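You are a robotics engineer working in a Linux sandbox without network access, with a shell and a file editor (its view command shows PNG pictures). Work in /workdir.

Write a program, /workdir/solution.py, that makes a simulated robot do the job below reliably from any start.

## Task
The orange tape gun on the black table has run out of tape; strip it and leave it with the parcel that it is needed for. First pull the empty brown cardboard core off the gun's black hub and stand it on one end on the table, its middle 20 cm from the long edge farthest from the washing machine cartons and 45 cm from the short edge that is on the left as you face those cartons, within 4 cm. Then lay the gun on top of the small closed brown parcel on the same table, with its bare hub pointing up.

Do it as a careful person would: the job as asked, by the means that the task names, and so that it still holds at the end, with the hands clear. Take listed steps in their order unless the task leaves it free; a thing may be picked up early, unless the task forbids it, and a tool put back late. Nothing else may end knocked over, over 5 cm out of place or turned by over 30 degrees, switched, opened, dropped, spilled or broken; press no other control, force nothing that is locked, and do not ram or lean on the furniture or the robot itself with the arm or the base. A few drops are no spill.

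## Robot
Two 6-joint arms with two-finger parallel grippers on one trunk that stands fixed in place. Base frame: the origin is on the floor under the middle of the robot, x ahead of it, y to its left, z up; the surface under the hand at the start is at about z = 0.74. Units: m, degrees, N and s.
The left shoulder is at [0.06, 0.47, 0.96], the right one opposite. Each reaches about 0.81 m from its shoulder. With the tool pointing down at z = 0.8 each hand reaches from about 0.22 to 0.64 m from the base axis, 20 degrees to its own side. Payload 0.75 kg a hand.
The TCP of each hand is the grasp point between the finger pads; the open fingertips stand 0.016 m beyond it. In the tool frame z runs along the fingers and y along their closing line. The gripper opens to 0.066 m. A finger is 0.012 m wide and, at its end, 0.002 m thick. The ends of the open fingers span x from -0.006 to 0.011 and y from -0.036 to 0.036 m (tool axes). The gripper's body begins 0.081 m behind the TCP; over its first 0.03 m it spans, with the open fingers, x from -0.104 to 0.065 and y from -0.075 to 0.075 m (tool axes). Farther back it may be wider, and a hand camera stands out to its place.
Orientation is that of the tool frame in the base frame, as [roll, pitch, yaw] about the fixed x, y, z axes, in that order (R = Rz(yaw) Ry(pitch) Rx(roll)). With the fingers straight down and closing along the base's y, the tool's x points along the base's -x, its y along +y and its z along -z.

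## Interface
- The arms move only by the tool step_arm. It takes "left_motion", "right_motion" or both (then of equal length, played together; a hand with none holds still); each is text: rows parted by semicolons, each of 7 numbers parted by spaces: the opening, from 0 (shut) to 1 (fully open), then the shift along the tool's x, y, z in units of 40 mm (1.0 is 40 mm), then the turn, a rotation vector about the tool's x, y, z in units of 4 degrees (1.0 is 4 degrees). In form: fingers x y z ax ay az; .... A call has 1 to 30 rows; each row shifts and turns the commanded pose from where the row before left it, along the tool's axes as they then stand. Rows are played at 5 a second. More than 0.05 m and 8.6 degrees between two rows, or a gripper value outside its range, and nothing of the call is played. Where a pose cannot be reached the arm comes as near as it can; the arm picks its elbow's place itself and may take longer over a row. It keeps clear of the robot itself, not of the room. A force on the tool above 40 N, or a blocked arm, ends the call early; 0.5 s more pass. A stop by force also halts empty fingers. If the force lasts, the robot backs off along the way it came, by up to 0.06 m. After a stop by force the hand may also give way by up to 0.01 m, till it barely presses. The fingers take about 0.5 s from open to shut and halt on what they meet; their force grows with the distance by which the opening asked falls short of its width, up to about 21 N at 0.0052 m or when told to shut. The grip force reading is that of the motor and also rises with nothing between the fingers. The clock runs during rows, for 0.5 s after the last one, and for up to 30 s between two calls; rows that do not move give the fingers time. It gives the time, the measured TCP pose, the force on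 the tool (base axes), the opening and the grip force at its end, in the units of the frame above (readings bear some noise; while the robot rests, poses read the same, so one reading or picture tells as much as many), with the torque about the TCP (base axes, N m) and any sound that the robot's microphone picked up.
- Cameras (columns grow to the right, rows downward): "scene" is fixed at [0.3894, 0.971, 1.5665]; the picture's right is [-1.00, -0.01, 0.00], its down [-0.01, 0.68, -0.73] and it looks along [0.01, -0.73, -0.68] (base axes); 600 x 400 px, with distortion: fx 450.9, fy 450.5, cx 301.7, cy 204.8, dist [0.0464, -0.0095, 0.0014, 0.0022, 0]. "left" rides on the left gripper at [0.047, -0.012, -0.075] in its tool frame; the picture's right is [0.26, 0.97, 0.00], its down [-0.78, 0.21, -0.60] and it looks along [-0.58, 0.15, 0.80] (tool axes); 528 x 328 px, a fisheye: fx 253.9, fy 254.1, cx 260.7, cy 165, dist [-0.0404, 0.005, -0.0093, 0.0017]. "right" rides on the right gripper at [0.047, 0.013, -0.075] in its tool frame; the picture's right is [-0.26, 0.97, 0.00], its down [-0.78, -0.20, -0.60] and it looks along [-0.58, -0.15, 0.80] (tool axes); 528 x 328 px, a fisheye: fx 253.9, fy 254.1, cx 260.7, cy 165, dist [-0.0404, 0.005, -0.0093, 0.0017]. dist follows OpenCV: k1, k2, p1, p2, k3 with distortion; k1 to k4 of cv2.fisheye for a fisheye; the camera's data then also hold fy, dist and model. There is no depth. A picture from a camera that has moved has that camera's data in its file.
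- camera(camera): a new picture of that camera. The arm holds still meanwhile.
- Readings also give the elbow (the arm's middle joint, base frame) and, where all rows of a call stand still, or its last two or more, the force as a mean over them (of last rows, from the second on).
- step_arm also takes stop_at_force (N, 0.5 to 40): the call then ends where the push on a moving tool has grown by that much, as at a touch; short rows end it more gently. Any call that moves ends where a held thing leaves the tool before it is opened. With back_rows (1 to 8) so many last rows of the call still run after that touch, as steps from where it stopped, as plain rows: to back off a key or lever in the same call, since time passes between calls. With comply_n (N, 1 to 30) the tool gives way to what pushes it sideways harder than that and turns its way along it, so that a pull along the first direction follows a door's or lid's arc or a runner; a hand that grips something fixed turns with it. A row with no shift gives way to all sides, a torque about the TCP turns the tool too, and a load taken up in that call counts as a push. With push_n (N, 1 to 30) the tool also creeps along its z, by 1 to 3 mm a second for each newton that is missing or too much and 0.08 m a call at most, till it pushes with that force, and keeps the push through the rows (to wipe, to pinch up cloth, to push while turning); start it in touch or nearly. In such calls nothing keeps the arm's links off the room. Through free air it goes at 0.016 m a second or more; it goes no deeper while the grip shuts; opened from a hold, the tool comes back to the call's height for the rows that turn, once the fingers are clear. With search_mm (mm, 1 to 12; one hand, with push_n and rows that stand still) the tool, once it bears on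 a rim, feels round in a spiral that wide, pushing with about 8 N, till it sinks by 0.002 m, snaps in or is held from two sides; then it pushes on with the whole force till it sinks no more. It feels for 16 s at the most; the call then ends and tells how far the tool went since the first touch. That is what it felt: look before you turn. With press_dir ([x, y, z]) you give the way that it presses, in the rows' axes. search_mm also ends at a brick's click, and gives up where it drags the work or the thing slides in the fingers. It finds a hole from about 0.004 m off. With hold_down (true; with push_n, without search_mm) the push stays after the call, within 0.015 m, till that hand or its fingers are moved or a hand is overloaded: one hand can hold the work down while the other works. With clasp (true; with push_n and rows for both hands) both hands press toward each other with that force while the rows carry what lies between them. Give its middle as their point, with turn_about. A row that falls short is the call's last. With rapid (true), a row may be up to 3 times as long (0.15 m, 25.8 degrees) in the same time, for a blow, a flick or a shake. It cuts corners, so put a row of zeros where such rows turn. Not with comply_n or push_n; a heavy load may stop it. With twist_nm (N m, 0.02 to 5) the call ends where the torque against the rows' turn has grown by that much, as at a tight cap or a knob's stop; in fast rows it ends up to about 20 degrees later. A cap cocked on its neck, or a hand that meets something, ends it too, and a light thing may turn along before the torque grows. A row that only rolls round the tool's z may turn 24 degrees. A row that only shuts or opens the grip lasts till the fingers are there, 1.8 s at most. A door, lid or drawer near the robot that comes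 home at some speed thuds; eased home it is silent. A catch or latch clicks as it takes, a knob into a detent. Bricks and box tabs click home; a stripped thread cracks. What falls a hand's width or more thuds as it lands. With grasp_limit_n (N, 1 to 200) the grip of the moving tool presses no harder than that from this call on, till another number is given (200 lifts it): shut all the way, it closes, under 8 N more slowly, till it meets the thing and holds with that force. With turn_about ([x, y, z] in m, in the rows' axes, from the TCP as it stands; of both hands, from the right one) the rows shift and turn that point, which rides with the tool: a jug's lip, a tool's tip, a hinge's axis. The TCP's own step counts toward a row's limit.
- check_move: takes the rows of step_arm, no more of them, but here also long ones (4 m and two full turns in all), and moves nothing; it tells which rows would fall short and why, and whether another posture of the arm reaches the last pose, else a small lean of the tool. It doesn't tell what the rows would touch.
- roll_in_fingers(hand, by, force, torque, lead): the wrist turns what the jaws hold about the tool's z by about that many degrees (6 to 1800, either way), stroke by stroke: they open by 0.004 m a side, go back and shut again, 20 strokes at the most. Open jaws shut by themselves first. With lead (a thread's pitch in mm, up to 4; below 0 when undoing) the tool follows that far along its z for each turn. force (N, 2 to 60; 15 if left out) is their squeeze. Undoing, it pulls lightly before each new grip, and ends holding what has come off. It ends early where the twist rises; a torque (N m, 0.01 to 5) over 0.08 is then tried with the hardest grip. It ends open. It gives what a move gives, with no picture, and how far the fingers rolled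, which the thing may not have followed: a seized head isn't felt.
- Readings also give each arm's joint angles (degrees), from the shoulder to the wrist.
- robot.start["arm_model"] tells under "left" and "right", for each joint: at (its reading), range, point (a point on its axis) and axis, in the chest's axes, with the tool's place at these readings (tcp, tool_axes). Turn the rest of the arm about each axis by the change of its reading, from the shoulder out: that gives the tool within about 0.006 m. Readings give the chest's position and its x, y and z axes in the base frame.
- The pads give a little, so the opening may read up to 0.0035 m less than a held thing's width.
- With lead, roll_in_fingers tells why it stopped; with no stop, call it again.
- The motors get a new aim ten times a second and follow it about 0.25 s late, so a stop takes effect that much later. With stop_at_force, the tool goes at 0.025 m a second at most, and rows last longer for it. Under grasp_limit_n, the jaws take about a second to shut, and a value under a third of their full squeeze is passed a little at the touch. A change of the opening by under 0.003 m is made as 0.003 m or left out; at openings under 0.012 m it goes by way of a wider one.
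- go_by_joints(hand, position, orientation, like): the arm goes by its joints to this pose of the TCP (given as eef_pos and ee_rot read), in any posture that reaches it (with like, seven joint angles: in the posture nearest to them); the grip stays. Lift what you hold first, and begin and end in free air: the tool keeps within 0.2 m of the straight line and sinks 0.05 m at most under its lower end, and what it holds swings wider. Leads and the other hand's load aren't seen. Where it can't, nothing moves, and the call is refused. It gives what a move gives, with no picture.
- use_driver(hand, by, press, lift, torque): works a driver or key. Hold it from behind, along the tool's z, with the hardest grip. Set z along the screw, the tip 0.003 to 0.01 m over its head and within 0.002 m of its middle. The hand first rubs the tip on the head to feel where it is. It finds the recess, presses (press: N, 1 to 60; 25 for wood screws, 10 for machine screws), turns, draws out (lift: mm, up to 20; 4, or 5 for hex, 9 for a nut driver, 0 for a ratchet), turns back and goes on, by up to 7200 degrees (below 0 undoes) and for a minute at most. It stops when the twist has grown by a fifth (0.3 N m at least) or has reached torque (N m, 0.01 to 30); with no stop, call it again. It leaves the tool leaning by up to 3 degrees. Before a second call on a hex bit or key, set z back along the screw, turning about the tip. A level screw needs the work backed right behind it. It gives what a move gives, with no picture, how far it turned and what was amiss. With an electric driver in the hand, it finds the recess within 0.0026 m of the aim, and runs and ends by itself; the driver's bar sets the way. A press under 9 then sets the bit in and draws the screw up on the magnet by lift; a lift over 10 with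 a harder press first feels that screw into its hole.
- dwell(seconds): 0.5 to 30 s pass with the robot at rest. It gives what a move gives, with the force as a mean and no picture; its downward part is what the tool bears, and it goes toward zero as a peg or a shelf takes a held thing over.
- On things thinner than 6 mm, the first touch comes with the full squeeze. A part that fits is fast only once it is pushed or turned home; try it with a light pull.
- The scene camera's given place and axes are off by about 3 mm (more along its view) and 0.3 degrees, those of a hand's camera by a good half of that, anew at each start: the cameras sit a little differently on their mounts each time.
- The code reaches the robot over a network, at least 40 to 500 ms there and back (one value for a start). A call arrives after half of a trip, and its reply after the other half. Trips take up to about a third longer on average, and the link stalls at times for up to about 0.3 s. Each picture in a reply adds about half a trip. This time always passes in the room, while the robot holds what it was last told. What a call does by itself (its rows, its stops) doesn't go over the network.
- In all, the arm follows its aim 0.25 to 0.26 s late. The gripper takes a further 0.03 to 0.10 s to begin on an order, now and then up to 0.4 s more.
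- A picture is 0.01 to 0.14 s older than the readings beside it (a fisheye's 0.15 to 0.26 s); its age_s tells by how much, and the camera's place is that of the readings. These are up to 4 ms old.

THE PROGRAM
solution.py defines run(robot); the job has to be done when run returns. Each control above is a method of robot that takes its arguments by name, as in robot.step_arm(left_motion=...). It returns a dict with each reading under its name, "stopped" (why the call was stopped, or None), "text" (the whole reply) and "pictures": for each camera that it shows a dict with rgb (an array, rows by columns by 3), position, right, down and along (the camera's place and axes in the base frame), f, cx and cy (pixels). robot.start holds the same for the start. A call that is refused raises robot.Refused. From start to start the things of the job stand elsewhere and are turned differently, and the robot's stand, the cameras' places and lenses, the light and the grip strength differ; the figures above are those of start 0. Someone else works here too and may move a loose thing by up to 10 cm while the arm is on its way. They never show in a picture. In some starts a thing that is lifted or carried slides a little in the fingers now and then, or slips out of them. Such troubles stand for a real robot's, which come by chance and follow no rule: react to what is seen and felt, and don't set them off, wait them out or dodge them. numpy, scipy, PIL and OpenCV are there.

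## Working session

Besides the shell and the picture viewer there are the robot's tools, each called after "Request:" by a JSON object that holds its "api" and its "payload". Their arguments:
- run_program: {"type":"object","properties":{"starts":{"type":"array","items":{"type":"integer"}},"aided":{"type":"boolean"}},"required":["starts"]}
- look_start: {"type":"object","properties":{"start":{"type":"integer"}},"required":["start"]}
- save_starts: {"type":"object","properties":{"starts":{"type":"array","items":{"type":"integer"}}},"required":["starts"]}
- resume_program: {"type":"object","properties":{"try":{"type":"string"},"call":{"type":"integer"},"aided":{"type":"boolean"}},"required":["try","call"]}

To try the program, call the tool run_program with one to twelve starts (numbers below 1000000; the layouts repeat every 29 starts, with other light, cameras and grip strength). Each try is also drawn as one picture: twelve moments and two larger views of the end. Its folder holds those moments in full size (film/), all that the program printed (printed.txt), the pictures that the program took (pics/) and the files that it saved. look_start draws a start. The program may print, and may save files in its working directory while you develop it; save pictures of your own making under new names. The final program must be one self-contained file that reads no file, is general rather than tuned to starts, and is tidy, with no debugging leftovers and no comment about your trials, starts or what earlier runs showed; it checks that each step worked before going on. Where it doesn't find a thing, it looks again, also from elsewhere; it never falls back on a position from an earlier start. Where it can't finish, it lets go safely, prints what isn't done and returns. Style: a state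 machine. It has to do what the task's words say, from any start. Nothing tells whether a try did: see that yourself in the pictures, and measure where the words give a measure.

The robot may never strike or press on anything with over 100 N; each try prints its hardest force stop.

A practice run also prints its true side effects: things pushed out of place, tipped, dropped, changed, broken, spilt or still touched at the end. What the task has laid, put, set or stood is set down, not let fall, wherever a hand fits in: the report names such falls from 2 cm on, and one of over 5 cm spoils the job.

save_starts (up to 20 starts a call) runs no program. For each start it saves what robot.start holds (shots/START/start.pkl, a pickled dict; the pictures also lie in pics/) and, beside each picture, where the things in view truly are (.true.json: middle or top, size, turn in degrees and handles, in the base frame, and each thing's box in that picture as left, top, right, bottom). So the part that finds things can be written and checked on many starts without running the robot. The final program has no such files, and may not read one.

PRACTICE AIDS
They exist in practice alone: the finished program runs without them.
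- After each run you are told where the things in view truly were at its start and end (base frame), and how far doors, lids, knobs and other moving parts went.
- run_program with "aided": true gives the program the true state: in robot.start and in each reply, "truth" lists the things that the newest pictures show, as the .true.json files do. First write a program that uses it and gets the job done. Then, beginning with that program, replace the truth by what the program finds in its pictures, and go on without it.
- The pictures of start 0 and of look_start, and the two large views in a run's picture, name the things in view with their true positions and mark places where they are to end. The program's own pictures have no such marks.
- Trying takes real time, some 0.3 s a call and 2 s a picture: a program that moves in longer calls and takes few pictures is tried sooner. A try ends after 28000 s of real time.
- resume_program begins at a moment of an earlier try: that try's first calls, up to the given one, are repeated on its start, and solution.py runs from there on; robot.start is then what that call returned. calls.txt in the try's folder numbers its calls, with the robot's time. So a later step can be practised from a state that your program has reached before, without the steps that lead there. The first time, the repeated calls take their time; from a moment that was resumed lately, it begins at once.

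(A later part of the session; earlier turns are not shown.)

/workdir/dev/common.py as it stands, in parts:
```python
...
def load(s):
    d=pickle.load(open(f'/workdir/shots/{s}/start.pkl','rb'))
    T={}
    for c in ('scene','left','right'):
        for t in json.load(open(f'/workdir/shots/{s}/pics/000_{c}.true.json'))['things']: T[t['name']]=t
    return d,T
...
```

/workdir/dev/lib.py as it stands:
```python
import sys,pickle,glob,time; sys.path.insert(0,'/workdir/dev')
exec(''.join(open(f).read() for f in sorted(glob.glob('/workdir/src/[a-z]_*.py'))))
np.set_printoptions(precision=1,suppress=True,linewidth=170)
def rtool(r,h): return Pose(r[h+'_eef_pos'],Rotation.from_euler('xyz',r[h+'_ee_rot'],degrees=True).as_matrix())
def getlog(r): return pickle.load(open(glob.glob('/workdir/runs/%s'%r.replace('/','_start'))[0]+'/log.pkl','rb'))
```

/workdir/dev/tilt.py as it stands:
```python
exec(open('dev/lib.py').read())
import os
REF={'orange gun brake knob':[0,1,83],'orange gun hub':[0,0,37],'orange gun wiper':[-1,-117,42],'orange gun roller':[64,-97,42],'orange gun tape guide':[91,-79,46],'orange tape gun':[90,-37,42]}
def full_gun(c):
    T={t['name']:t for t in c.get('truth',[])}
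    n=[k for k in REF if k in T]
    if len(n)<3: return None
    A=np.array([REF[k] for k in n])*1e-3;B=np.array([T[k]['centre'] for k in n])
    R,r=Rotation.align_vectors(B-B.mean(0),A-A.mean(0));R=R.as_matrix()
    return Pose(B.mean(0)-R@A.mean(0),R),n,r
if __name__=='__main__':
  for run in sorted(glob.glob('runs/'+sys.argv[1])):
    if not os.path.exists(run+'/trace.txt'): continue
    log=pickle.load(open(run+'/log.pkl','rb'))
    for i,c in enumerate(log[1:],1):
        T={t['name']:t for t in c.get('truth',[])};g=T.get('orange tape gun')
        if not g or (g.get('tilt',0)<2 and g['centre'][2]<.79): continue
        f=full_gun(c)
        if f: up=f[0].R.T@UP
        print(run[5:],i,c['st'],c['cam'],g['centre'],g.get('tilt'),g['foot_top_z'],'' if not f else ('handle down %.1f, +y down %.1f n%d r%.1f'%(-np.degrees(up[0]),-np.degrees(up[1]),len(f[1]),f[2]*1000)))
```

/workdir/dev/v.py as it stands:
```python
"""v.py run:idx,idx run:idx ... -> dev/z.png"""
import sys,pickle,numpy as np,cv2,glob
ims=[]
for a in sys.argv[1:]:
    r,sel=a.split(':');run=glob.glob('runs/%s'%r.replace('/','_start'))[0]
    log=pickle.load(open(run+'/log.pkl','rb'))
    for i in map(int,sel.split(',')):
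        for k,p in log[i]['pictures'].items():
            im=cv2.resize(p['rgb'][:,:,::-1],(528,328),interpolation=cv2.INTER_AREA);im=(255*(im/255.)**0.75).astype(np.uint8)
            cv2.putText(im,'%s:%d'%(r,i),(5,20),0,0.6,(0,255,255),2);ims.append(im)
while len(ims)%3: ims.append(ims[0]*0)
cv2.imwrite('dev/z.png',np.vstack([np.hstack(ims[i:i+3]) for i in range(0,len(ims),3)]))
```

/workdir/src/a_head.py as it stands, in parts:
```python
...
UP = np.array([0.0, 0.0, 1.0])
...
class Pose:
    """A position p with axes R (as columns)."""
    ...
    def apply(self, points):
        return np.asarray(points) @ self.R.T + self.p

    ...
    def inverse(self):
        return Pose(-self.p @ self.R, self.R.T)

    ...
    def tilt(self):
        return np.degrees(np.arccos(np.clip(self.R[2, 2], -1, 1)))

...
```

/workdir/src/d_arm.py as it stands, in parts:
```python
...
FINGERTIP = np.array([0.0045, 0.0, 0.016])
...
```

View /workdir/dev/z.png

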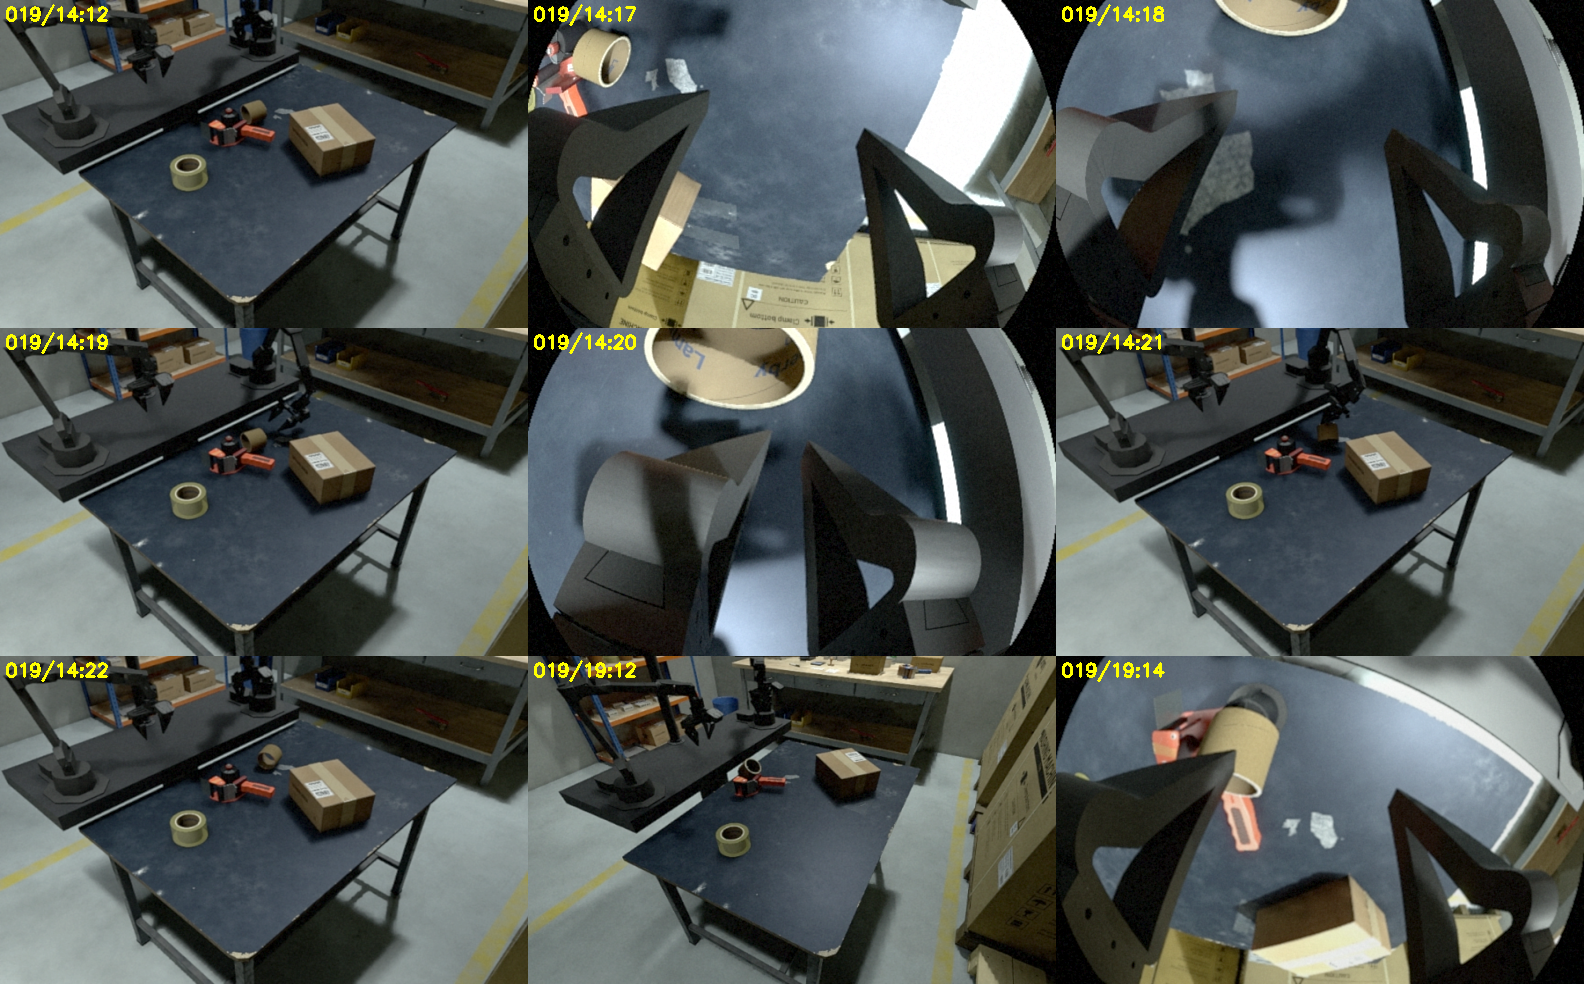

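```bash
cd /workdir; sed -n '/== lay_gun/,$p' runs/019_start6/trace.txt | grep -v "locate \(roll\|core\)" | head -42 | cut -c1-170; for s in 5 11; do sed -n '/== lift_gun/,/== check_gun/p' runs/019_start$s/trace.txt | grep "lower\|hold\|pic\|==" | cut -c1-170; done; python3 dev/tilt.py '019_start[15]*' | grep lay_gun
```

```text
== lay_gun t164 call 77 shift [ 4.1 19.2  7.4]
     plan_lay 0.15
  pic 17 scene t182 ('core', [0.298, 0.054, 0.776], 39.0, 0) ('gun', [0.612, 0.043, 0.942], -30.0, 4) ('parcel', [0.602, 0.019, 0.8], -12.0, 0)
      relocate parcel [610.1  23.8 747.4] yaw 167 tilt 0.0 m0.83 s0.53 c0.00 ok
     hold left 0.013 [600.5  55.6 976.4] F [-20.5  17.4  -8.3]
     lower left [-0.7 -0.7 -1.5] F [-1.6  0.4  1.3] q [-38.  42.  61.  12.  33. -24.]
     set_opening left (0.022,) w 0.0218 [606.8  66.5 938.8] F [0.7 0.4 1.3]
     set_opening left (0.034,) w 0.0338 [598.3  44.3 944.6] F [-5.9  6.4 -1.4]
== check_gun t196 call 90 shift [ 4.1 19.2  7.4]
     set_opening left (0.066,) w 0.0659 [ 577.4   52.4 1009. ] F [ 0.9 -0.3  4. ]
  pic 18 left t197 ('core', [0.298, 0.054, 0.776], 39.0, 0) ('gun', [0.607, 0.019, 0.903], -28.0, 16) ('parcel', [0.602, 0.019, 0.8], -12.0, 0)
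      locate gun [530.4 -37.4 883.4] yaw 61 tilt 14.1 m0.65 s0.29 c0.24 BAD
      locate gun* [528.2 -37.5 887.9] yaw 61 tilt 2.1 m0.65 s0.29 c0.20 ok
== survey t197 call 92 shift [ 4.1 19.2  7.4]
  pic 19 scene t209 ('core', [0.298, 0.054, 0.776], 39.0, 0) ('gun', [0.607, 0.019, 0.903], -28.0, 16) ('parcel', [0.602, 0.019, 0.8], -12.0, 0)
      relocate parcel [610.3  22.7 747.4] yaw 168 tilt 0.0 m0.71 s0.63 c0.00 ok
      locate gun [518.7 -56.9 867.4] yaw 53 tilt 0.0 m0.52 s0.45 c0.54 BAD
      locate gun* [532.6 -43.6 894. ] yaw 60 tilt 0.0 m0.83 s0.72 c0.76 ok
      locate gun [516.  262.4 747.4] yaw 15 tilt 0.0 m0.11 s0.09 c0.28 BAD
      locate gun* [591.  57. 774.] yaw 140 tilt 0.0 m0.24 s0.09 c0.26 BAD
== choose t209 call 95 shift [ 4.1 19.2  7.4]
== lift_gun t209 call 95 shift [ 4.1 19.2  7.4]
     plan_lift 0.39
  pic 20 left t222 ('core', [0.298, 0.054, 0.776], 39.0, 0) ('gun', [0.607, 0.019, 0.903], -28.0, 16) ('parcel', [0.602, 0.019, 0.8], -12.0, 0)
      locate gun [583.6 -60.7 869.5] yaw 74 tilt 6.1 m0.24 s0.17 c0.23 BAD
      locate gun* [578.3 -77.7 874.5] yaw 77 tilt 6.8 m0.38 s0.13 c0.16 BAD
      locate gun [576.  -27.  861.1] yaw 40 tilt 4.7 m0.23 s0.17 c0.24 BAD
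      locate gun* [575.1 -36.2 887.9] yaw 33 tilt 3.1 m0.30 s0.19 c0.18 BAD
  pic 21 left t229 ('core', [0.298, 0.054, 0.776], 39.0, 0) ('gun', [0.607, 0.019, 0.903], -28.0, 16) ('parcel', [0.602, 0.019, 0.8], -12.0, 0)
      locate gun [563.8 -34.  870.6] yaw 44 tilt 1.5 m0.24 s0.18 c0.18 BAD
      locate gun* [546.5 -34.1 888.6] yaw 43 tilt 6.8 m0.27 s0.20 c0.18 BAD
      locate gun [547.4  -9.5 868.2] yaw 31 tilt 5.1 m0.21 s0.16 c0.19 BAD
      locate gun* [551.4 -57.  901.7] yaw 47 tilt 4.7 m0.20 s0.13 c0.19 BAD
   SETBACK the gun is not where it was
   cpu 8.2
== recover t229 call 100 shift [ 4.1 19.2  7.4]
== clear_hands t229 call 100 shift [ 4.1 19.2  7.4]
== survey t229 call 100 shift [ 4.1 19.2  7.4]
  pic 22 scene t244 ('core', [0.298, 0.054, 0.776], 39.0, 0) ('gun', [0.607, 0.019, 0.903], -28.0, 16) ('parcel', [0.602, 0.019, 0.8], -12.0, 0)
      relocate parcel [610.3  22.8 747.4] yaw 168 tilt 0.0 m0.71 s0.63 c0.00 ok
      locate gun [517.9 -56.2 867.4] yaw 52 tilt 0.0 m0.52 s0.45 c0.54 BAD
      locate gun* [532.8 -43.5 894. ] yaw 60 tilt 0.0 m0.83 s0.72 c0.76 ok
== lift_gun t158 call 81 shift [ -7.3 -10.3  -0.2]
  pic 18 left t166 ('core', [0.349, 0.2, 0.776], 69.0, 0) ('gun', [0.431, -0.033, 0.782], -85.0, 0) ('parcel', [0.726, 0.201, 0.8], -16.0, 0)
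  pic 19 scene t166 ('core', [0.349, 0.2, 0.776], 69.0, 0) ('gun', [0.431, -0.033, 0.782], -85.0, 0) ('parcel', [0.726, 0.201, 0.8], -16.0, 0)
  pic 20 left t170 ('core', [0.349, 0.2, 0.776], 69.0, 0) ('gun', [0.431, -0.033, 0.782], -85.0, 0) ('parcel', [0.726, 0.201, 0.8], -16.0, 0)
     lower left [-0.9 -1.1  0.5] F [ 3.  -1.6  6. ] q [-46.  43.  86. -69.  25.  93.]
     hold left 0.0127 [428.7 -18.3 815.8] F [-1.9  2.7  6.7]
     hold left 0.0127 [422.5 -14.2 817.9] F [ 11.9 -13.8 -14.9]
== lay_gun t175 call 90 shift [ 4.2 -1.1  0.5]
  pic 21 scene t190 ('core', [0.349, 0.2, 0.776], 69.0, 0) ('gun', [0.723, 0.226, 0.934], -9.0, 28) ('parcel', [0.729, 0.204, 0.8], -17.0, 0)
     hold left 0.0123 [702.2 239.8 965.7] F [-25.3  11.5  -4.7]
     lower left [ 1.3 -1.5  7.8] F [15.3 -6.2  8.4] q [-22.  42.  62.  21.  31. -29.]
== check_gun t202 call 105 shift [ 4.2 -1.1  0.5]
== lift_gun t139 call 67 shift [-3.4 -2.4 -0.4]
  pic 14 left t149 ('core', [0.294, 0.007, 0.776], 77.0, 0) ('gun', [0.345, -0.109, 0.782], -76.0, 0) ('parcel', [0.541, 0.135, 0.8], 111.0, 0)
  pic 15 scene t149 ('core', [0.294, 0.007, 0.776], 77.0, 0) ('gun', [0.345, -0.109, 0.782], -76.0, 0) ('parcel', [0.541, 0.135, 0.8], 111.0, 0)
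  pic 16 left t152 ('core', [0.294, 0.007, 0.776], 77.0, 0) ('gun', [0.345, -0.109, 0.782], -76.0, 0) ('parcel', [0.541, 0.135, 0.8], 111.0, 0)
     lower left [0.7 0.  1. ] F [ 1.  -3.3  6.1] q [-63.  47.  72.  -9.  25.  12.]
     hold left 0.0122 [ 337.3 -106.6  814.2] F [-0.4 -0.4  6.7]
     hold left 0.0122 [ 335.4 -101.4  815.6] F [ -2.    1.6 -15.1]
== lay_gun t158 call 76 shift [-3.8 -9.9 -0.1]
  pic 17 scene t173 ('core', [0.294, 0.007, 0.776], 77.0, 0) ('gun', [0.552, 0.14, 0.937], -12.0, 28) ('parcel', [0.541, 0.135, 0.8], 111.0, 0)
     hold left 0.0122 [535.8 147.1 971.4] F [-14.7  11.7  -6. ]
     lower left [0.8 0.5 9.7] F [-11.4   9.4   1.3] q [-39.  26.  83.  25.  43. -48.]
== check_gun t183 call 90 shift [-3.8 -9.9 -0.1]
019_start11 17 lay_gun scene [0.552, 0.14, 0.937] 28 [0.832, 1.042] handle down 18.8, +y down 19.4 n6 r1.5
019_start12 17 lay_gun scene [0.662, 0.141, 0.937] 11 [0.869, 1.005] handle down 10.6, +y down 3.3 n6 r1.4
019_start18 17 lay_gun scene [0.629, 0.066, 0.933] 4 [0.881, 0.985] handle down 3.9, +y down 1.3 n6 r1.2
019_start5 21 lay_gun scene [0.723, 0.226, 0.934] 28 [0.83, 1.039] handle down 20.3, +y down 17.1 n6 r1.4
```

```bash
cd /workdir; python3 dev/tilt.py '01[23]_*' | grep -v "survey\|finish" | cut -c1-130; python3 - <<'E'
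exec(open('dev/lib.py').read())
exec(open('dev/tilt.py').read().split('\n',1)[1].split('if __name__')[0])
for run in sorted(glob.glob('runs/01[2369]_*')):
    try: log=pickle.load(open(run+'/log.pkl','rb'))
    except: continue
    for i,c in enumerate(log[1:],1):
        if c['st']=='lay_gun' and c['cam']=='scene' and c.get('held'):
            f=full_gun(c);h=Pose(*c['held']).inverse()
            if f and len(f[1])>3:
                up=f[0].R.T@UP
                print(run[5:],'tips',h.apply(FINGERTIP)*1000,'lean %.0f'%(180-h.tilt),'hd %.0f +y %.0f'%(-np.degrees(up[0]),-np.degrees(up[1])),'w',c['state']['left_width'],'gf',c['state']['left_grip_force'])
            break
E
```

```text
012_start3 5 shift_gun right [0.484, -0.115, 0.802] 1 [0.758, 0.847] handle down 0.7, +y down -0.3 n6 r1.5
012_start3 6 shift_gun right [0.372, -0.078, 0.799] 13 [0.726, 0.873] handle down 11.8, +y down -5.5 n6 r1.6
012_start3 22 lift_gun left [0.374, -0.075, 0.8] 2 [0.751, 0.848] handle down 2.1, +y down 1.6 n6 r1.4
012_start3 23 lay_gun left [0.569, 0.21, 0.928] 4 [0.876, 0.979] handle down 3.3, +y down 1.6 n6 r1.4
012_start3 24 lay_gun scene [0.569, 0.21, 0.928] 4 [0.876, 0.979] handle down 3.3, +y down 1.6 n6 r1.4
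012_start42 9 shift_gun right [0.54, -0.112, 0.803] 4 [0.751, 0.855] handle down 4.4, +y down -0.6 n5 r1.0
012_start42 10 shift_gun right [0.429, -0.079, 0.805] 5 [0.752, 0.859] handle down 5.3, +y down 0.4 n5 r1.2
012_start47 5 shift_gun right [0.538, -0.268, 0.803] 2 [0.755, 0.85] handle down 2.3, +y down -0.3 n6 r1.6
012_start47 6 shift_gun right [0.342, -0.134, 0.805] 10 [0.742, 0.868] handle down 9.8, +y down -0.3 n6 r1.5
012_start52 9 shift_gun right [0.485, -0.266, 0.802] 2 [0.756, 0.848] handle down 1.7, +y down -0.1 n6 r1.4
012_start52 10 shift_gun right [0.348, -0.148, 0.809] 2 [0.762, 0.856] handle down 1.1, +y down 1.0 n6 r1.1
012_start53 20 lift_gun left [0.445, -0.054, 0.806] 4 [0.755, 0.857] handle down 2.7, +y down 2.1 n6 r1.2
012_start53 21 lay_gun left [0.725, 0.32, 0.936] 8 [0.876, 0.996] handle down 7.6, +y down 1.5 n6 r1.5
012_start53 22 lay_gun scene [0.725, 0.32, 0.936] 8 [0.875, 0.996] handle down 7.6, +y down 1.5 n6 r1.5
013_start10 5 shift_gun right [0.536, -0.118, 0.802] 0 [0.759, 0.846] handle down 0.4, +y down -0.2 n6 r1.3
013_start10 6 shift_gun right [0.418, -0.037, 0.814] 2 [0.768, 0.86] handle down 1.3, +y down -0.7 n6 r1.2
013_start10 22 lift_gun left [0.415, -0.033, 0.804] 10 [0.738, 0.87] handle down 9.5, +y down 2.8 n6 r1.2
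013_start10 23 lay_gun left [0.68, 0.18, 0.92] 35 [0.802, 1.038] handle down 24.7, +y down -22.5 n6 r1.3
013_start10 24 lay_gun scene [0.679, 0.18, 0.92] 35 [0.802, 1.038] handle down 24.7, +y down -22.3 n6 r1.1
013_start10 26 lift_gun left [0.676, 0.175, 0.902] 18 [0.822, 0.983] handle down 17.3, +y down 2.7 n6 r1.2
013_start10 28 lift_gun left [0.676, 0.175, 0.903] 18 [0.822, 0.983] handle down 17.1, +y down 2.9 n6 r1.2
013_start10 30 lift_gun left [0.676, 0.175, 0.903] 18 [0.822, 0.983] handle down 17.1, +y down 2.9 n6 r1.4
013_start11 5 shift_gun right [0.481, -0.317, 0.804] 12 [0.735, 0.872] handle down 11.9, +y down 1.0 n6 r1.8
013_start11 6 shift_gun right [0.347, -0.113, 0.8] 1 [0.755, 0.845] handle down 1.2, +y down -0.3 n6 r1.8
013_start11 22 lift_gun left [0.346, -0.112, 0.807] 9 [0.743, 0.871] handle down 8.0, +y down 3.5 n6 r1.7
013_start11 28 lift_gun left [0.31, -0.096, 0.783] 7 [0.726, 0.841] handle down 6.7, +y down 1.0 n6 r1.6
013_start11 29 lift_gun scene [0.31, -0.096, 0.783] 7 [0.726, 0.841] handle down 6.7, +y down 1.0 n6 r1.6
013_start11 30 lift_gun left [0.31, -0.096, 0.783] 7 [0.726, 0.841] handle down 6.7, +y down 1.0 n6 r1.6
013_start11 31 lift_gun left [0.312, -0.092, 0.789] 9 [0.727, 0.851] handle down 9.0, +y down 1.3 n6 r1.2
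013_start12 5 shift_gun right [0.537, -0.215, 0.802] 4 [0.751, 0.854] handle down 4.2, +y down 0.2 n6 r1.3
013_start12 6 shift_gun right [0.385, -0.101, 0.801] 7 [0.743, 0.859] handle down 6.7, +y down 1.0 n6 r1.3
013_start13 13 shift_gun right [0.513, -0.137, 0.799] 5 [0.747, 0.852] handle down 4.6, +y down 0.5 n5 r1.2
013_start13 14 shift_gun right [0.406, -0.083, 0.804] 4 [0.751, 0.857] handle down 4.3, +y down 0.9 n5 r1.4
013_start13 30 lift_gun left [0.404, -0.079, 0.801] 7 [0.742, 0.86] handle down 6.9, +y down 1.8 n6 r1.5
013_start13 31 lay_gun left [0.68, 0.136, 0.925] 12 [0.854, 0.996] handle down 11.5, +y down 3.6 n6 r1.1
013_start13 32 lay_gun scene [0.68, 0.136, 0.925] 12 [0.854, 0.995] handle down 11.3, +y down 3.8 n6 r1.7
013_start14 5 shift_gun right [0.535, -0.116, 0.805] 1 [0.761, 0.85] handle down 1.2, +y down -0.5 n6 r1.4
013_start14 6 shift_gun right [0.418, -0.037, 0.803] 1 [0.759, 0.848] handle down 1.1, +y down -0.3 n6 r1.4
013_start15 5 shift_gun right [0.483, -0.165, 0.801] 3 [0.751, 0.851] handle down 3.4, +y down 0.1 n6 r1.4
013_start15 6 shift_gun right [0.416, -0.031, 0.809] 2 [0.762, 0.857] handle down 2.2, +y down -0.3 n6 r1.5
013_start15 22 lift_gun left [0.416, -0.029, 0.802] 3 [0.752, 0.853] handle down 2.9, +y down 1.6 n6 r1.5
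013_start15 23 lay_gun left [0.61, 0.293, 0.929] 5 [0.876, 0.982] handle down 4.9, +y down 0.1 n6 r1.2
013_start15 24 lay_gun scene [0.609, 0.293, 0.929] 5 [0.876, 0.982] handle down 5.0, +y down 0.2 n6 r1.3
013_start16 5 shift_gun right [0.537, -0.215, 0.803] 4 [0.751, 0.854] handle down 4.5, +y down 0.1 n6 r1.6
013_start16 6 shift_gun right [0.399, -0.08, 0.803] 6 [0.747, 0.86] handle down 5.4, +y down 2.6 n6 r1.3
013_start16 32 lift_gun left [0.402, -0.08, 0.805] 2 [0.759, 0.851] handle down 0.8, +y down 1.4 n6 r1.8
013_start16 33 lay_gun left [0.686, 0.272, 0.928] 3 [0.88, 0.976] handle down 2.3, +y down -0.3 n6 r1.8
013_start16 34 lay_gun scene [0.686, 0.272, 0.928] 3 [0.88, 0.976] handle down 2.4, +y down -0.5 n6 r1.7
013_start17 5 shift_gun right [0.54, -0.114, 0.803] 1 [0.758, 0.848] handle down 1.2, +y down -0.5 n5 r1.2
013_start17 6 shift_gun right [0.4, -0.038, 0.805] 2 [0.758, 0.852] handle down 1.6, +y down 0.4 n5 r0.8
013_start17 22 lift_gun left [0.403, -0.037, 0.803] 12 [0.734, 0.873] handle down 11.9, +y down 2.1 n6 r1.2
013_start17 23 lay_gun left [0.672, 0.219, 0.937] 13 [0.868, 1.006] handle down 12.9, +y down 0.7 n6 r1.4
013_start17 24 lay_gun scene [0.672, 0.219, 0.937] 13 [0.868, 1.005] handle down 12.5, +y down 0.6 n6 r1.6
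013_start5 5 shift_gun right [0.532, -0.119, 0.801] 7 [0.742, 0.859] handle down 7.5, +y down 0.4 n6 r1.6
013_start5 6 shift_gun right [0.429, -0.035, 0.803] 7 [0.746, 0.86] handle down 6.8, +y down -0.3 n6 r1.2
013_start5 22 lift_gun left [0.425, -0.029, 0.799] 3 [0.75, 0.847] handle down 1.9, +y down 1.5 n6 r1.5
013_start5 23 lay_gun left [0.729, 0.235, 0.924] 5 [0.869, 0.98] handle down 5.1, +y down 1.9 n6 r1.2
013_start5 24 lay_gun scene [0.729, 0.235, 0.924] 5 [0.869, 0.98] handle down 5.1, +y down 1.9 n6 r1.2
013_start6 5 shift_gun right [0.484, -0.268, 0.802] 5 [0.748, 0.855] handle down 4.7, +y down 0.5 n6 r1.4
013_start6 6 shift_gun right [0.34, -0.135, 0.812] 13 [0.742, 0.881] handle down 12.4, +y down 1.2 n6 r1.3
013_start6 22 lift_gun left [0.305, -0.161, 0.802] 4 [0.75, 0.854] handle down 3.3, +y down 2.2 n6 r1.3
013_start6 24 lift_gun left [0.301, -0.142, 0.783] 6 [0.727, 0.839] handle down 6.1, +y down 1.1 n6 r1.2
013_start6 25 lift_gun scene [0.301, -0.142, 0.783] 6 [0.727, 0.839] handle down 6.1, +y down 1.1 n6 r1.2
013_start6 26 lift_gun left [0.301, -0.142, 0.783] 6 [0.727, 0.839] handle down 6.1, +y down 1.1 n6 r1.2
013_start6 27 lift_gun left [0.303, -0.142, 0.792] 8 [0.731, 0.854] handle down 8.1, +y down 2.5 n6 r1.0
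013_start6 32 lift_gun left [0.301, -0.143, 0.804] 3 [0.756, 0.852] handle down 1.3, +y down 2.2 n6 r1.5
013_start7 5 shift_gun right [0.539, -0.215, 0.804] 0 [0.761, 0.848] handle down 0.1, +y down -0.2 n6 r1.4
013_start7 6 shift_gun right [0.364, -0.128, 0.804] 5 [0.752, 0.856] handle down 4.9, +y down -0.4 n6 r1.8
013_start7 22 lift_gun left [0.36, -0.118, 0.79] 7 [0.733, 0.847] handle down 6.4, +y down 0.6 n6 r1.5
013_start7 27 lift_gun left [0.353, -0.113, 0.804] 3 [0.753, 0.855] handle down 3.5, +y down 1.2 n6 r1.6
013_start7 28 lay_gun left [0.667, 0.094, 0.92] 8 [0.861, 0.98] handle down 7.4, +y down 1.5 n6 r1.3
013_start7 29 lay_gun scene [0.667, 0.094, 0.92] 8 [0.86, 0.98] handle down 7.4, +y down 1.5 n6 r1.3
013_start9 5 shift_gun right [0.538, -0.164, 0.804] 2 [0.757, 0.85] handle down 1.8, +y down -0.4 n6 r1.3
013_start9 6 shift_gun right [0.372, -0.077, 0.808] 10 [0.746, 0.869] handle down 9.2, +y down -0.3 n6 r1.6
013_start9 22 lift_gun left [0.325, -0.124, 0.802] 8 [0.74, 0.863] handle down 7.8, +y down 2.3 n6 r1.5
013_start9 23 lay_gun left [0.603, 0.229, 0.928] 12 [0.858, 0.997] handle down 12.0, +y down 1.6 n6 r1.2
013_start9 24 lay_gun scene [0.603, 0.229, 0.927] 12 [0.858, 0.997] handle down 12.4, +y down 1.7 n6 r1.2
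012_start3 tips [ 89.5 -20.   58.2] lean 35 hd 3 +y 2 w 0.0125 gf 20.9
012_start53 tips [ 87.4 -20.8  59.9] lean 45 hd 8 +y 1 w 0.0125 gf 33.2
013_start10 tips [ 90.1 -19.6  59.4] lean 45 hd 25 +y -22 w 0.0122 gf 33.0
013_start13 tips [ 87.4 -20.   57.7] lean 45 hd 11 +y 4 w 0.0123 gf 33.2
013_start15 tips [ 88.1 -19.5  58.2] lean 35 hd 5 +y 0 w 0.0124 gf 33.0
013_start16 tips [ 87.9 -18.6  58.4] lean 35 hd 2 +y -0 w 0.0125 gf 27.5
013_start17 tips [ 90.9 -18.8  57.6] lean 36 hd 13 +y 1 w 0.0116 gf 32.8
013_start5 tips [ 87.4 -21.   56.8] lean 46 hd 5 +y 2 w 0.0126 gf 33.6
013_start7 tips [ 88.9 -19.6  57.9] lean 45 hd 7 +y 1 w 0.0126 gf 22.9
013_start9 tips [ 89.5 -20.5  58.9] lean 45 hd 12 +y 2 w 0.0125 gf 23.0
016_start13 tips [ 86.8 -34.6  59.7] lean 52 hd 11 +y 2 w 0.0123 gf 33.2
016_start18 tips [ 85.1 -34.   58.8] lean 45 hd 6 +y 2 w 0.0126 gf 33.3
016_start5 tips [ 86.7 -34.   59.7] lean 45 hd 24 +y 17 w 0.012 gf 32.7
019_start11 tips [ 87.6 -34.2  60. ] lean 35 hd 19 +y 19 w 0.0122 gf 32.9
019_start12 tips [ 86.7 -35.1  58.8] lean 52 hd 11 +y 3 w 0.0122 gf 32.7
019_start18 tips [ 88.1 -32.4  59.2] lean 45 hd 4 +y 1 w 0.0126 gf 32.6
019_start5 tips [ 86.  -35.1  59.6] lean 45 hd 20 +y 17 w 0.0123 gf 33.1
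019_start6 tips [ 87.5 -33.5  59.7] lean 45 hd 4 +y -2 w 0.013 gf 21.6
```

```bash
cd /workdir; grep -A5 "pic 2[34] left" runs/019_start6/trace.txt | cut -c1-150 | head -14; python3 dev/v.py 019/6:18,20,21,23 019/5:18,20
```

```text
  pic 23 left t258 ('core', [0.298, 0.054, 0.776], 39.0, 0) ('gun', [0.607, 0.019, 0.903], -28.0, 16) ('parcel', [0.602, 0.019, 0.8], -12.0, 0)
      locate gun [579.4 -60.4 873.2] yaw 75 tilt 6.3 m0.26 s0.19 c0.25 BAD
      locate gun* [519.2 -38.7 887.2] yaw 61 tilt 3.2 m0.81 s0.17 c0.19 ok
  pic 24 scene t258 ('core', [0.298, 0.054, 0.776], 39.0, 0) ('gun', [0.607, 0.019, 0.903], -28.0, 16) ('parcel', [0.602, 0.019, 0.8], -12.0, 0)
      relocate parcel [610.1  22.9 747.4] yaw 168 tilt 0.0 m0.72 s0.47 c0.00 ok
      relocate roll [ 423.7 -453.8  747.4] yaw -0 tilt 0.0 m0.83 s0.83 c0.00 ok
```

View /workdir/dev/z.png

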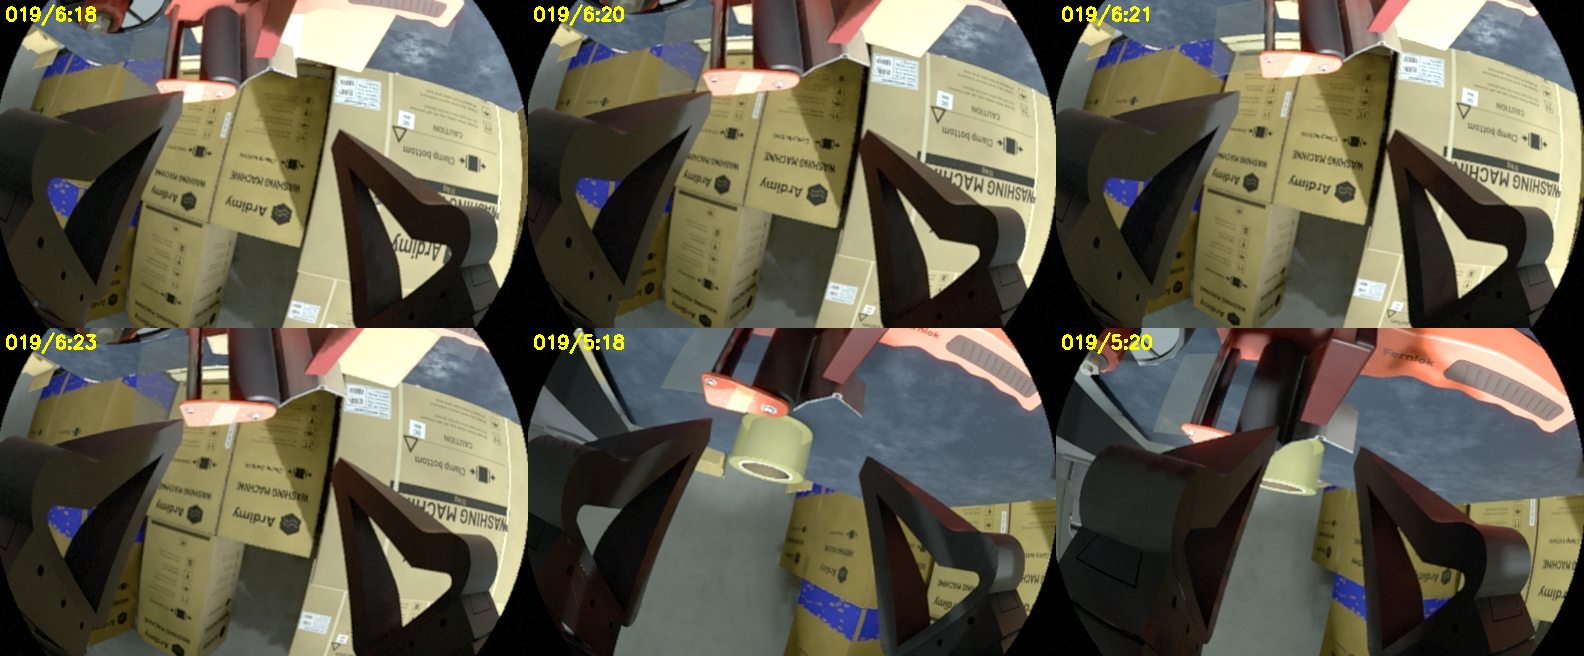

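```bash
cd /workdir; ls; wc -l src/*; cat src/a_head.py src/b_shapes.py
```

```text
dev
pics
runs
shots
solution.py
src
start0
  101 src/a_head.py
  146 src/b_shapes.py
  250 src/c_vision.py
  224 src/d_arm.py
  236 src/e_plan.py
  498 src/f_job.py
 1455 total
"""Strip the empty core off a tape gun, stand it on the table and lay the gun on the parcel.

Lengths are in metres and angles in degrees; the drawings of the things are in millimetres.
"""
import contextlib
import itertools
import math
from collections import namedtuple

import cv2
import numpy as np
from scipy.spatial.transform import Rotation

MM = 0.001
UP = np.array([0.0, 0.0, 1.0])
TABLE_Z = 0.74
TABLE_SIZE = (0.81, 1.20)
PARCEL_SIZE = (0.26, 0.20, 0.12)
CORE_RADIUS, CORE_HEIGHT, CORE_SEAT = 0.040, 0.072, 0.007
GOAL_FROM_NEAR_EDGE, GOAL_FROM_LEFT_EDGE = 0.20, 0.45


# ---------------------------------------------------------------- geometry

def turn(vector):
    """The rotation matrix of a rotation vector."""
    return Rotation.from_rotvec(vector, degrees=True).as_matrix()


def turn_vector(matrix):
    return Rotation.from_matrix(matrix).as_rotvec(degrees=True)


def unit(vector):
    return vector / np.linalg.norm(vector, axis=-1, keepdims=True)


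def ramp(value, low, high):
    return np.clip((value - low) / (high - low), 0, 1)


class Pose:
    """A position p with axes R (as columns)."""

    def __init__(self, p, R=None):
        self.p = np.array(p, float)
        self.R = np.eye(3) if R is None else np.array(R, float)

    @staticmethod
    def level(x, y, z, yaw=0.0):
        return Pose([x, y, z], turn([0, 0, yaw]))

    def __mul__(self, other):
        return Pose(self.apply(other.p), self.R @ other.R)

    def apply(self, points):
        return np.asarray(points) @ self.R.T + self.p

    def carry(self, balls):
        """Applies the pose to rows that begin with a point."""
        balls = np.array(balls, float)
        balls[:, :3] = self.apply(balls[:, :3])
        return balls

    def inverse(self):
        return Pose(-self.p @ self.R, self.R.T)

    def shifted(self, shift):
        return Pose(self.p + shift, self.R)

    def raised(self, height):
        return self.shifted(UP * height)

    def turned(self, matrix, about):
        return Pose(about + matrix @ (self.p - about), matrix @ self.R)

    def toward(self, other, share):
        swing = turn_vector(other.R @ self.R.T)
        return Pose(self.p + share * (other.p - self.p), turn(share * swing) @ self.R)

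    def distance(self, other):
        return np.linalg.norm(other.p - self.p)

    def angle(self, other):
        return np.linalg.norm(turn_vector(other.R @ self.R.T))

    @property
    def yaw(self):
        return np.degrees(np.arctan2(self.R[1, 0] - self.R[0, 1], self.R[0, 0] + self.R[1, 1]))

    @property
    def tilt(self):
        return np.degrees(np.arccos(np.clip(self.R[2, 2], -1, 1)))

    @property
    def righting(self):
        """The least turn that sets the z axis upright."""
        axis = np.cross(self.R[:, 2], UP)
        return turn(axis / (np.linalg.norm(axis) + 1e-12) * self.tilt)


# ---------------------------------------------------------------- what the things look like

def circle(radius, count=32):
    angle = np.arange(count) * 2 * np.pi / count
    return radius * np.c_[np.cos(angle), np.sin(angle)]


def rectangle(length, width):
    return np.array([[-1, -1], [1, -1], [1, 1], [-1, 1]]) * [length / 2, width / 2]


def outline(corners, z, step=4, bright_inside=True, closed=True, facing=0, either=False, width=100):
    """Edge samples of a level, anticlockwise polygon: point, normal to the bright side and flags.

    With facing 1 (or -1) a sample counts only if the camera is on its bright (or dark) side.
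    With either, the light decides which side is the bright one. width is that of the bright side.
    """
    corners = np.array(corners, float)
    ends = np.roll(corners, -1, axis=0)
    rows = []
    for a, b in list(zip(corners, ends))[:None if closed else -1]:
        count = max(1, round(np.linalg.norm(b - a) / step))
        tx, ty = unit(b - a) * (1 if bright_inside else -1)
        for share in (np.arange(count) + 0.5) / count:
            rows.append([*(a + share * (b - a)) * MM, z * MM, -ty, tx, 0, facing, either, width * MM])
    return np.array(rows)


def beside(corners, z, offset, step):
    """Points that run along a polygon, offset to its inside."""
    samples = outline(corners, z, step)
    return samples[:, :3] + samples[:, 3:6] * offset * MM


# edges: samples for the exact fit. probes: (colour cue, points, weight) for the rough search.
# posts: upright cylinders (x, y, radius, top) that fill the thing. yaws: its distinct turns.
# least_match: what a true sighting reaches. rest: its pose in a level frame on what bears it.
Shape = namedtuple("Shape", "name edges probes posts middle grid yaws least_match rest",
                   defaults=[Pose([0, 0, 0])])


def resting(shape, rest):
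    """The shape of a thing that has tipped or fallen into another pose of rest."""
    probes = []
    for cue, points, weight in shape.probes:
        points = rest.apply(points)
        levels = np.round(points[:, 2], 2)
        probes += [(cue, points[levels == z], weight * np.mean(levels == z)) for z in np.unique(levels)]
    return shape._replace(probes=probes, rest=rest, yaws=ALL_ROUND)


# The gun lies on its base plate; its origin is under the hub, and the handle runs toward x.
TOP_PLATE = [(19.7, -114.6), (22.7, -117.9), (36.2, -117.4), (70.3, -107.9), (75.2, -103.6),
             (76.7, -95.7), (74.4, -87.5), (68.6, -83.4), (34.0, -77.3), (19.3, -77.9),
             (16.2, -80.3)]
HANDLE = [(96.5, -30.0), (108.1, -27.0), (118.0, -16.4), (131.8, -15.2), (141.6, -8.4),
          (153.8, -7.3), (163.6, -0.8), (176.5, 1.0), (188.0, 7.3), (206.5, 8.8), (210.1, 15.0),
          (199.9, 43.5), (191.9, 45.6), (176.0, 36.4), (135.2, 23.8), (105.6, 7.6), (93.2, 4.3)]
INLAY = [(126.2, 8.6), (128.2, -6.1), (195.0, 16.9), (189.2, 33.1)]
WALL = [(82.9, -57.2), (95.4, -56.0), (88.9, 8.0), (77.4, 6.4)]
LABEL = [(60.9, -53.1), (77.8, -51.4), (74.8, -17.0), (58.1, -18.5)]
WALL_TOP, KNOB_TOP = 0.0734, 0.093

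GUN_EDGES = np.vstack([
    outline(TOP_PLATE, 84), outline(HANDLE, 56, closed=False), outline(WALL, 73.4, either=True),
    outline(INLAY, 56.3, bright_inside=False), outline(LABEL, 3),
    outline([(88, 12.3), (45, 13.3)], 3, closed=False),
    outline([(0, -45), (14.4, -105)], 3, closed=False)])
GUN_PROBES = [
    ("orange", beside(TOP_PLATE, 84, 6, 15), 0.3), ("orange", beside(HANDLE, 56, 3, 15), 0.4),
    ("orange", beside(WALL, 73, 5, 30), 0.15), ("orange", np.array([[0, 0, 0.088]]), 0.05),
    ("orange", beside(HANDLE[3:14], 45, -22, 25), -0.3),
    ("orange", np.c_[circle(0.028, 10), np.full(10, 0.07)], -0.15),
    ("red", np.array([[30, -55, 3], [50, -45, 3], [60, 0, 3], [50, -70, 3]]) * MM, 0.1)]
GUN_POSTS = np.array(
    [(0, 0, 13, 93), (64, -97, 14, 84), (35, -98, 21, 84), (97, -65, 4, 78), (89, -82, 6, 78),
     (112, -71, 6, 55), (0, -118, 14, 78)]
    + [(83.5 + 0.1 * s, 2 - s, 6, 73) for s in range(0, 56, 9)]
    + [(105 + 18 * s, -10 + 7.4 * s, 16, 56) for s in range(6)]) * MM


def rim_edges(z):
    return np.vstack([outline(circle(42.3), z, 10, width=4.6), outline(circle(37.7), z, 10, False, width=4.6)])


def rim_probes(z, weight):
    def ring(radius):
        return np.c_[circle(radius, 20), np.full(20, z)] * MM
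    return [("ridge", ring(40), weight), ("ridge", ring(29), -0.5 * weight)]


def gun_shape(seat):
    """The gun with its core at this height on the hub, or bare if that is None."""
    if seat is None:
        edges, probes, hub = outline(circle(12, 12), 88.5, 10), [], [0, 0, 0.036, 0.070]
    else:
        top = seat + CORE_HEIGHT
        edges, probes, hub = rim_edges(top / MM), rim_probes(top / MM, 0.3), [0, 0, 0.043, top]
        edges[:, :2] += [0.0005, 0.001]
    return Shape("gun", np.vstack([GUN_EDGES, edges]), GUN_PROBES + probes, np.vstack([GUN_POSTS, hub]),
                 GUN_MIDDLE, 0.004, ALL_ROUND, 0.55)


ALL_ROUND = np.arange(0, 360, 5.0)
GUN_MIDDLE = np.array([0.085, -0.035, 0.0])
# The gun nearly balances on the edge under its wall, and also rests tipped onto its handle.
WALL_NORMAL = unit(np.array([1.0, 0.1, 0.0]))
TIPPED = Pose([0, 0, 0]).turned(turn(np.cross(UP, WALL_NORMAL) * 17), [0.095, -0.037, 0])
BARE_GUN, LOADED_GUN = gun_shape(None), gun_shape(CORE_SEAT)
CORE = Shape("core", rim_edges(72),
             rim_probes(72, 1.0) + [("slate", np.c_[circle(0.02, 6), np.full(6, 0.005)], -0.5)],
             np.array([[0, 0, 0.043, 0.072]]), np.zeros(3), 0.002, [0.0], 0.7)
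LYING_CORE = resting(CORE, Pose([-CORE_HEIGHT / 2, 0, 0.0423], turn([0, 90, 0])))
ROLL = Shape("roll", np.vstack([outline(circle(37.7), 72, 10, False), outline(circle(58), 72, 10)]),
             rim_probes(72, 0.5) + [("olive", np.c_[circle(0.051, 20), np.full(20, 0.072)], 0.7)],
             np.array([[0, 0, 0.060, 0.072]]), np.zeros(3), 0.003, [0.0], 0.7)

LID = rectangle(*np.array(PARCEL_SIZE[:2]) / MM)
PARCEL = Shape("parcel",
               np.vstack([outline(LID, 120, 10), outline(LID, 0, 25, facing=-1),
                          outline([(-120, -24), (120, -24)], 120, 15, closed=False),
                          outline([(120, 24), (-120, 24)], 120, 15, closed=False)]),
               [("tan", beside(LID, 120, 12, 35), 0.6), ("tan", beside(LID, 120, 60, 60), 0.4),
                ("tan", beside(LID, 120, -14, 35), -0.6), ("warm", beside(LID, 0, 12, 60), 0.3),
                ("warm", beside(LID, 0, -16, 60), -0.3)],
               np.zeros((0, 4)), np.zeros(3), 0.007, np.arange(0, 180, 5.0), 0.5)

# The table's edge next to the robot is left out: the robot's stand often hides it.
BOARD = rectangle(*np.array(TABLE_SIZE) / MM)
BOARD_EDGE = outline(BOARD, 0, 35, closed=False)
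TABLE = Shape("table",
              np.vstack([outline(BOARD, 0, 20, False, closed=False, facing=-1, either=True),
                         outline(BOARD, -18, 20, False, closed=False, facing=1, either=True)]),
              [("slate", BOARD_EDGE[:, :3] + 0.012 * BOARD_EDGE[:, 3:6], 2.0),
               ("slate", BOARD_EDGE[:, :3] - 0.012 * BOARD_EDGE[:, 3:6], -2.0),
               ("slate", beside(BOARD, 0, 80, 120), 0.5)],
              np.zeros((0, 4)), np.zeros(3), 0.006, np.arange(-30, 30.5, 1.0), 0.35)

# The hull of a finger in the tool's axes, with y counted outward from its pad.
FINGER = np.array([[11, 0, 17], [-3, 0, 17], [11, 3, 17], [17, 38, -26], [-10, 38, -26],
                   [17, 45, -60], [16, 0, -60], [-15, 0, -60]]) * MM
# The outline of a fingertip as the hand's camera sees it, and where it may truly be instead.
FINGER_OUTLINE = np.array([[10, 18.5, -4], [8.8, 0.1, 16], [-1.2, 0, 16], [-4.5, 0, 0]]) * MM
MOUNT_ERRORS = np.array(list(itertools.product(range(-6, 7), range(-6, 7), range(-9, 10)))) * 0.75 * MM
```

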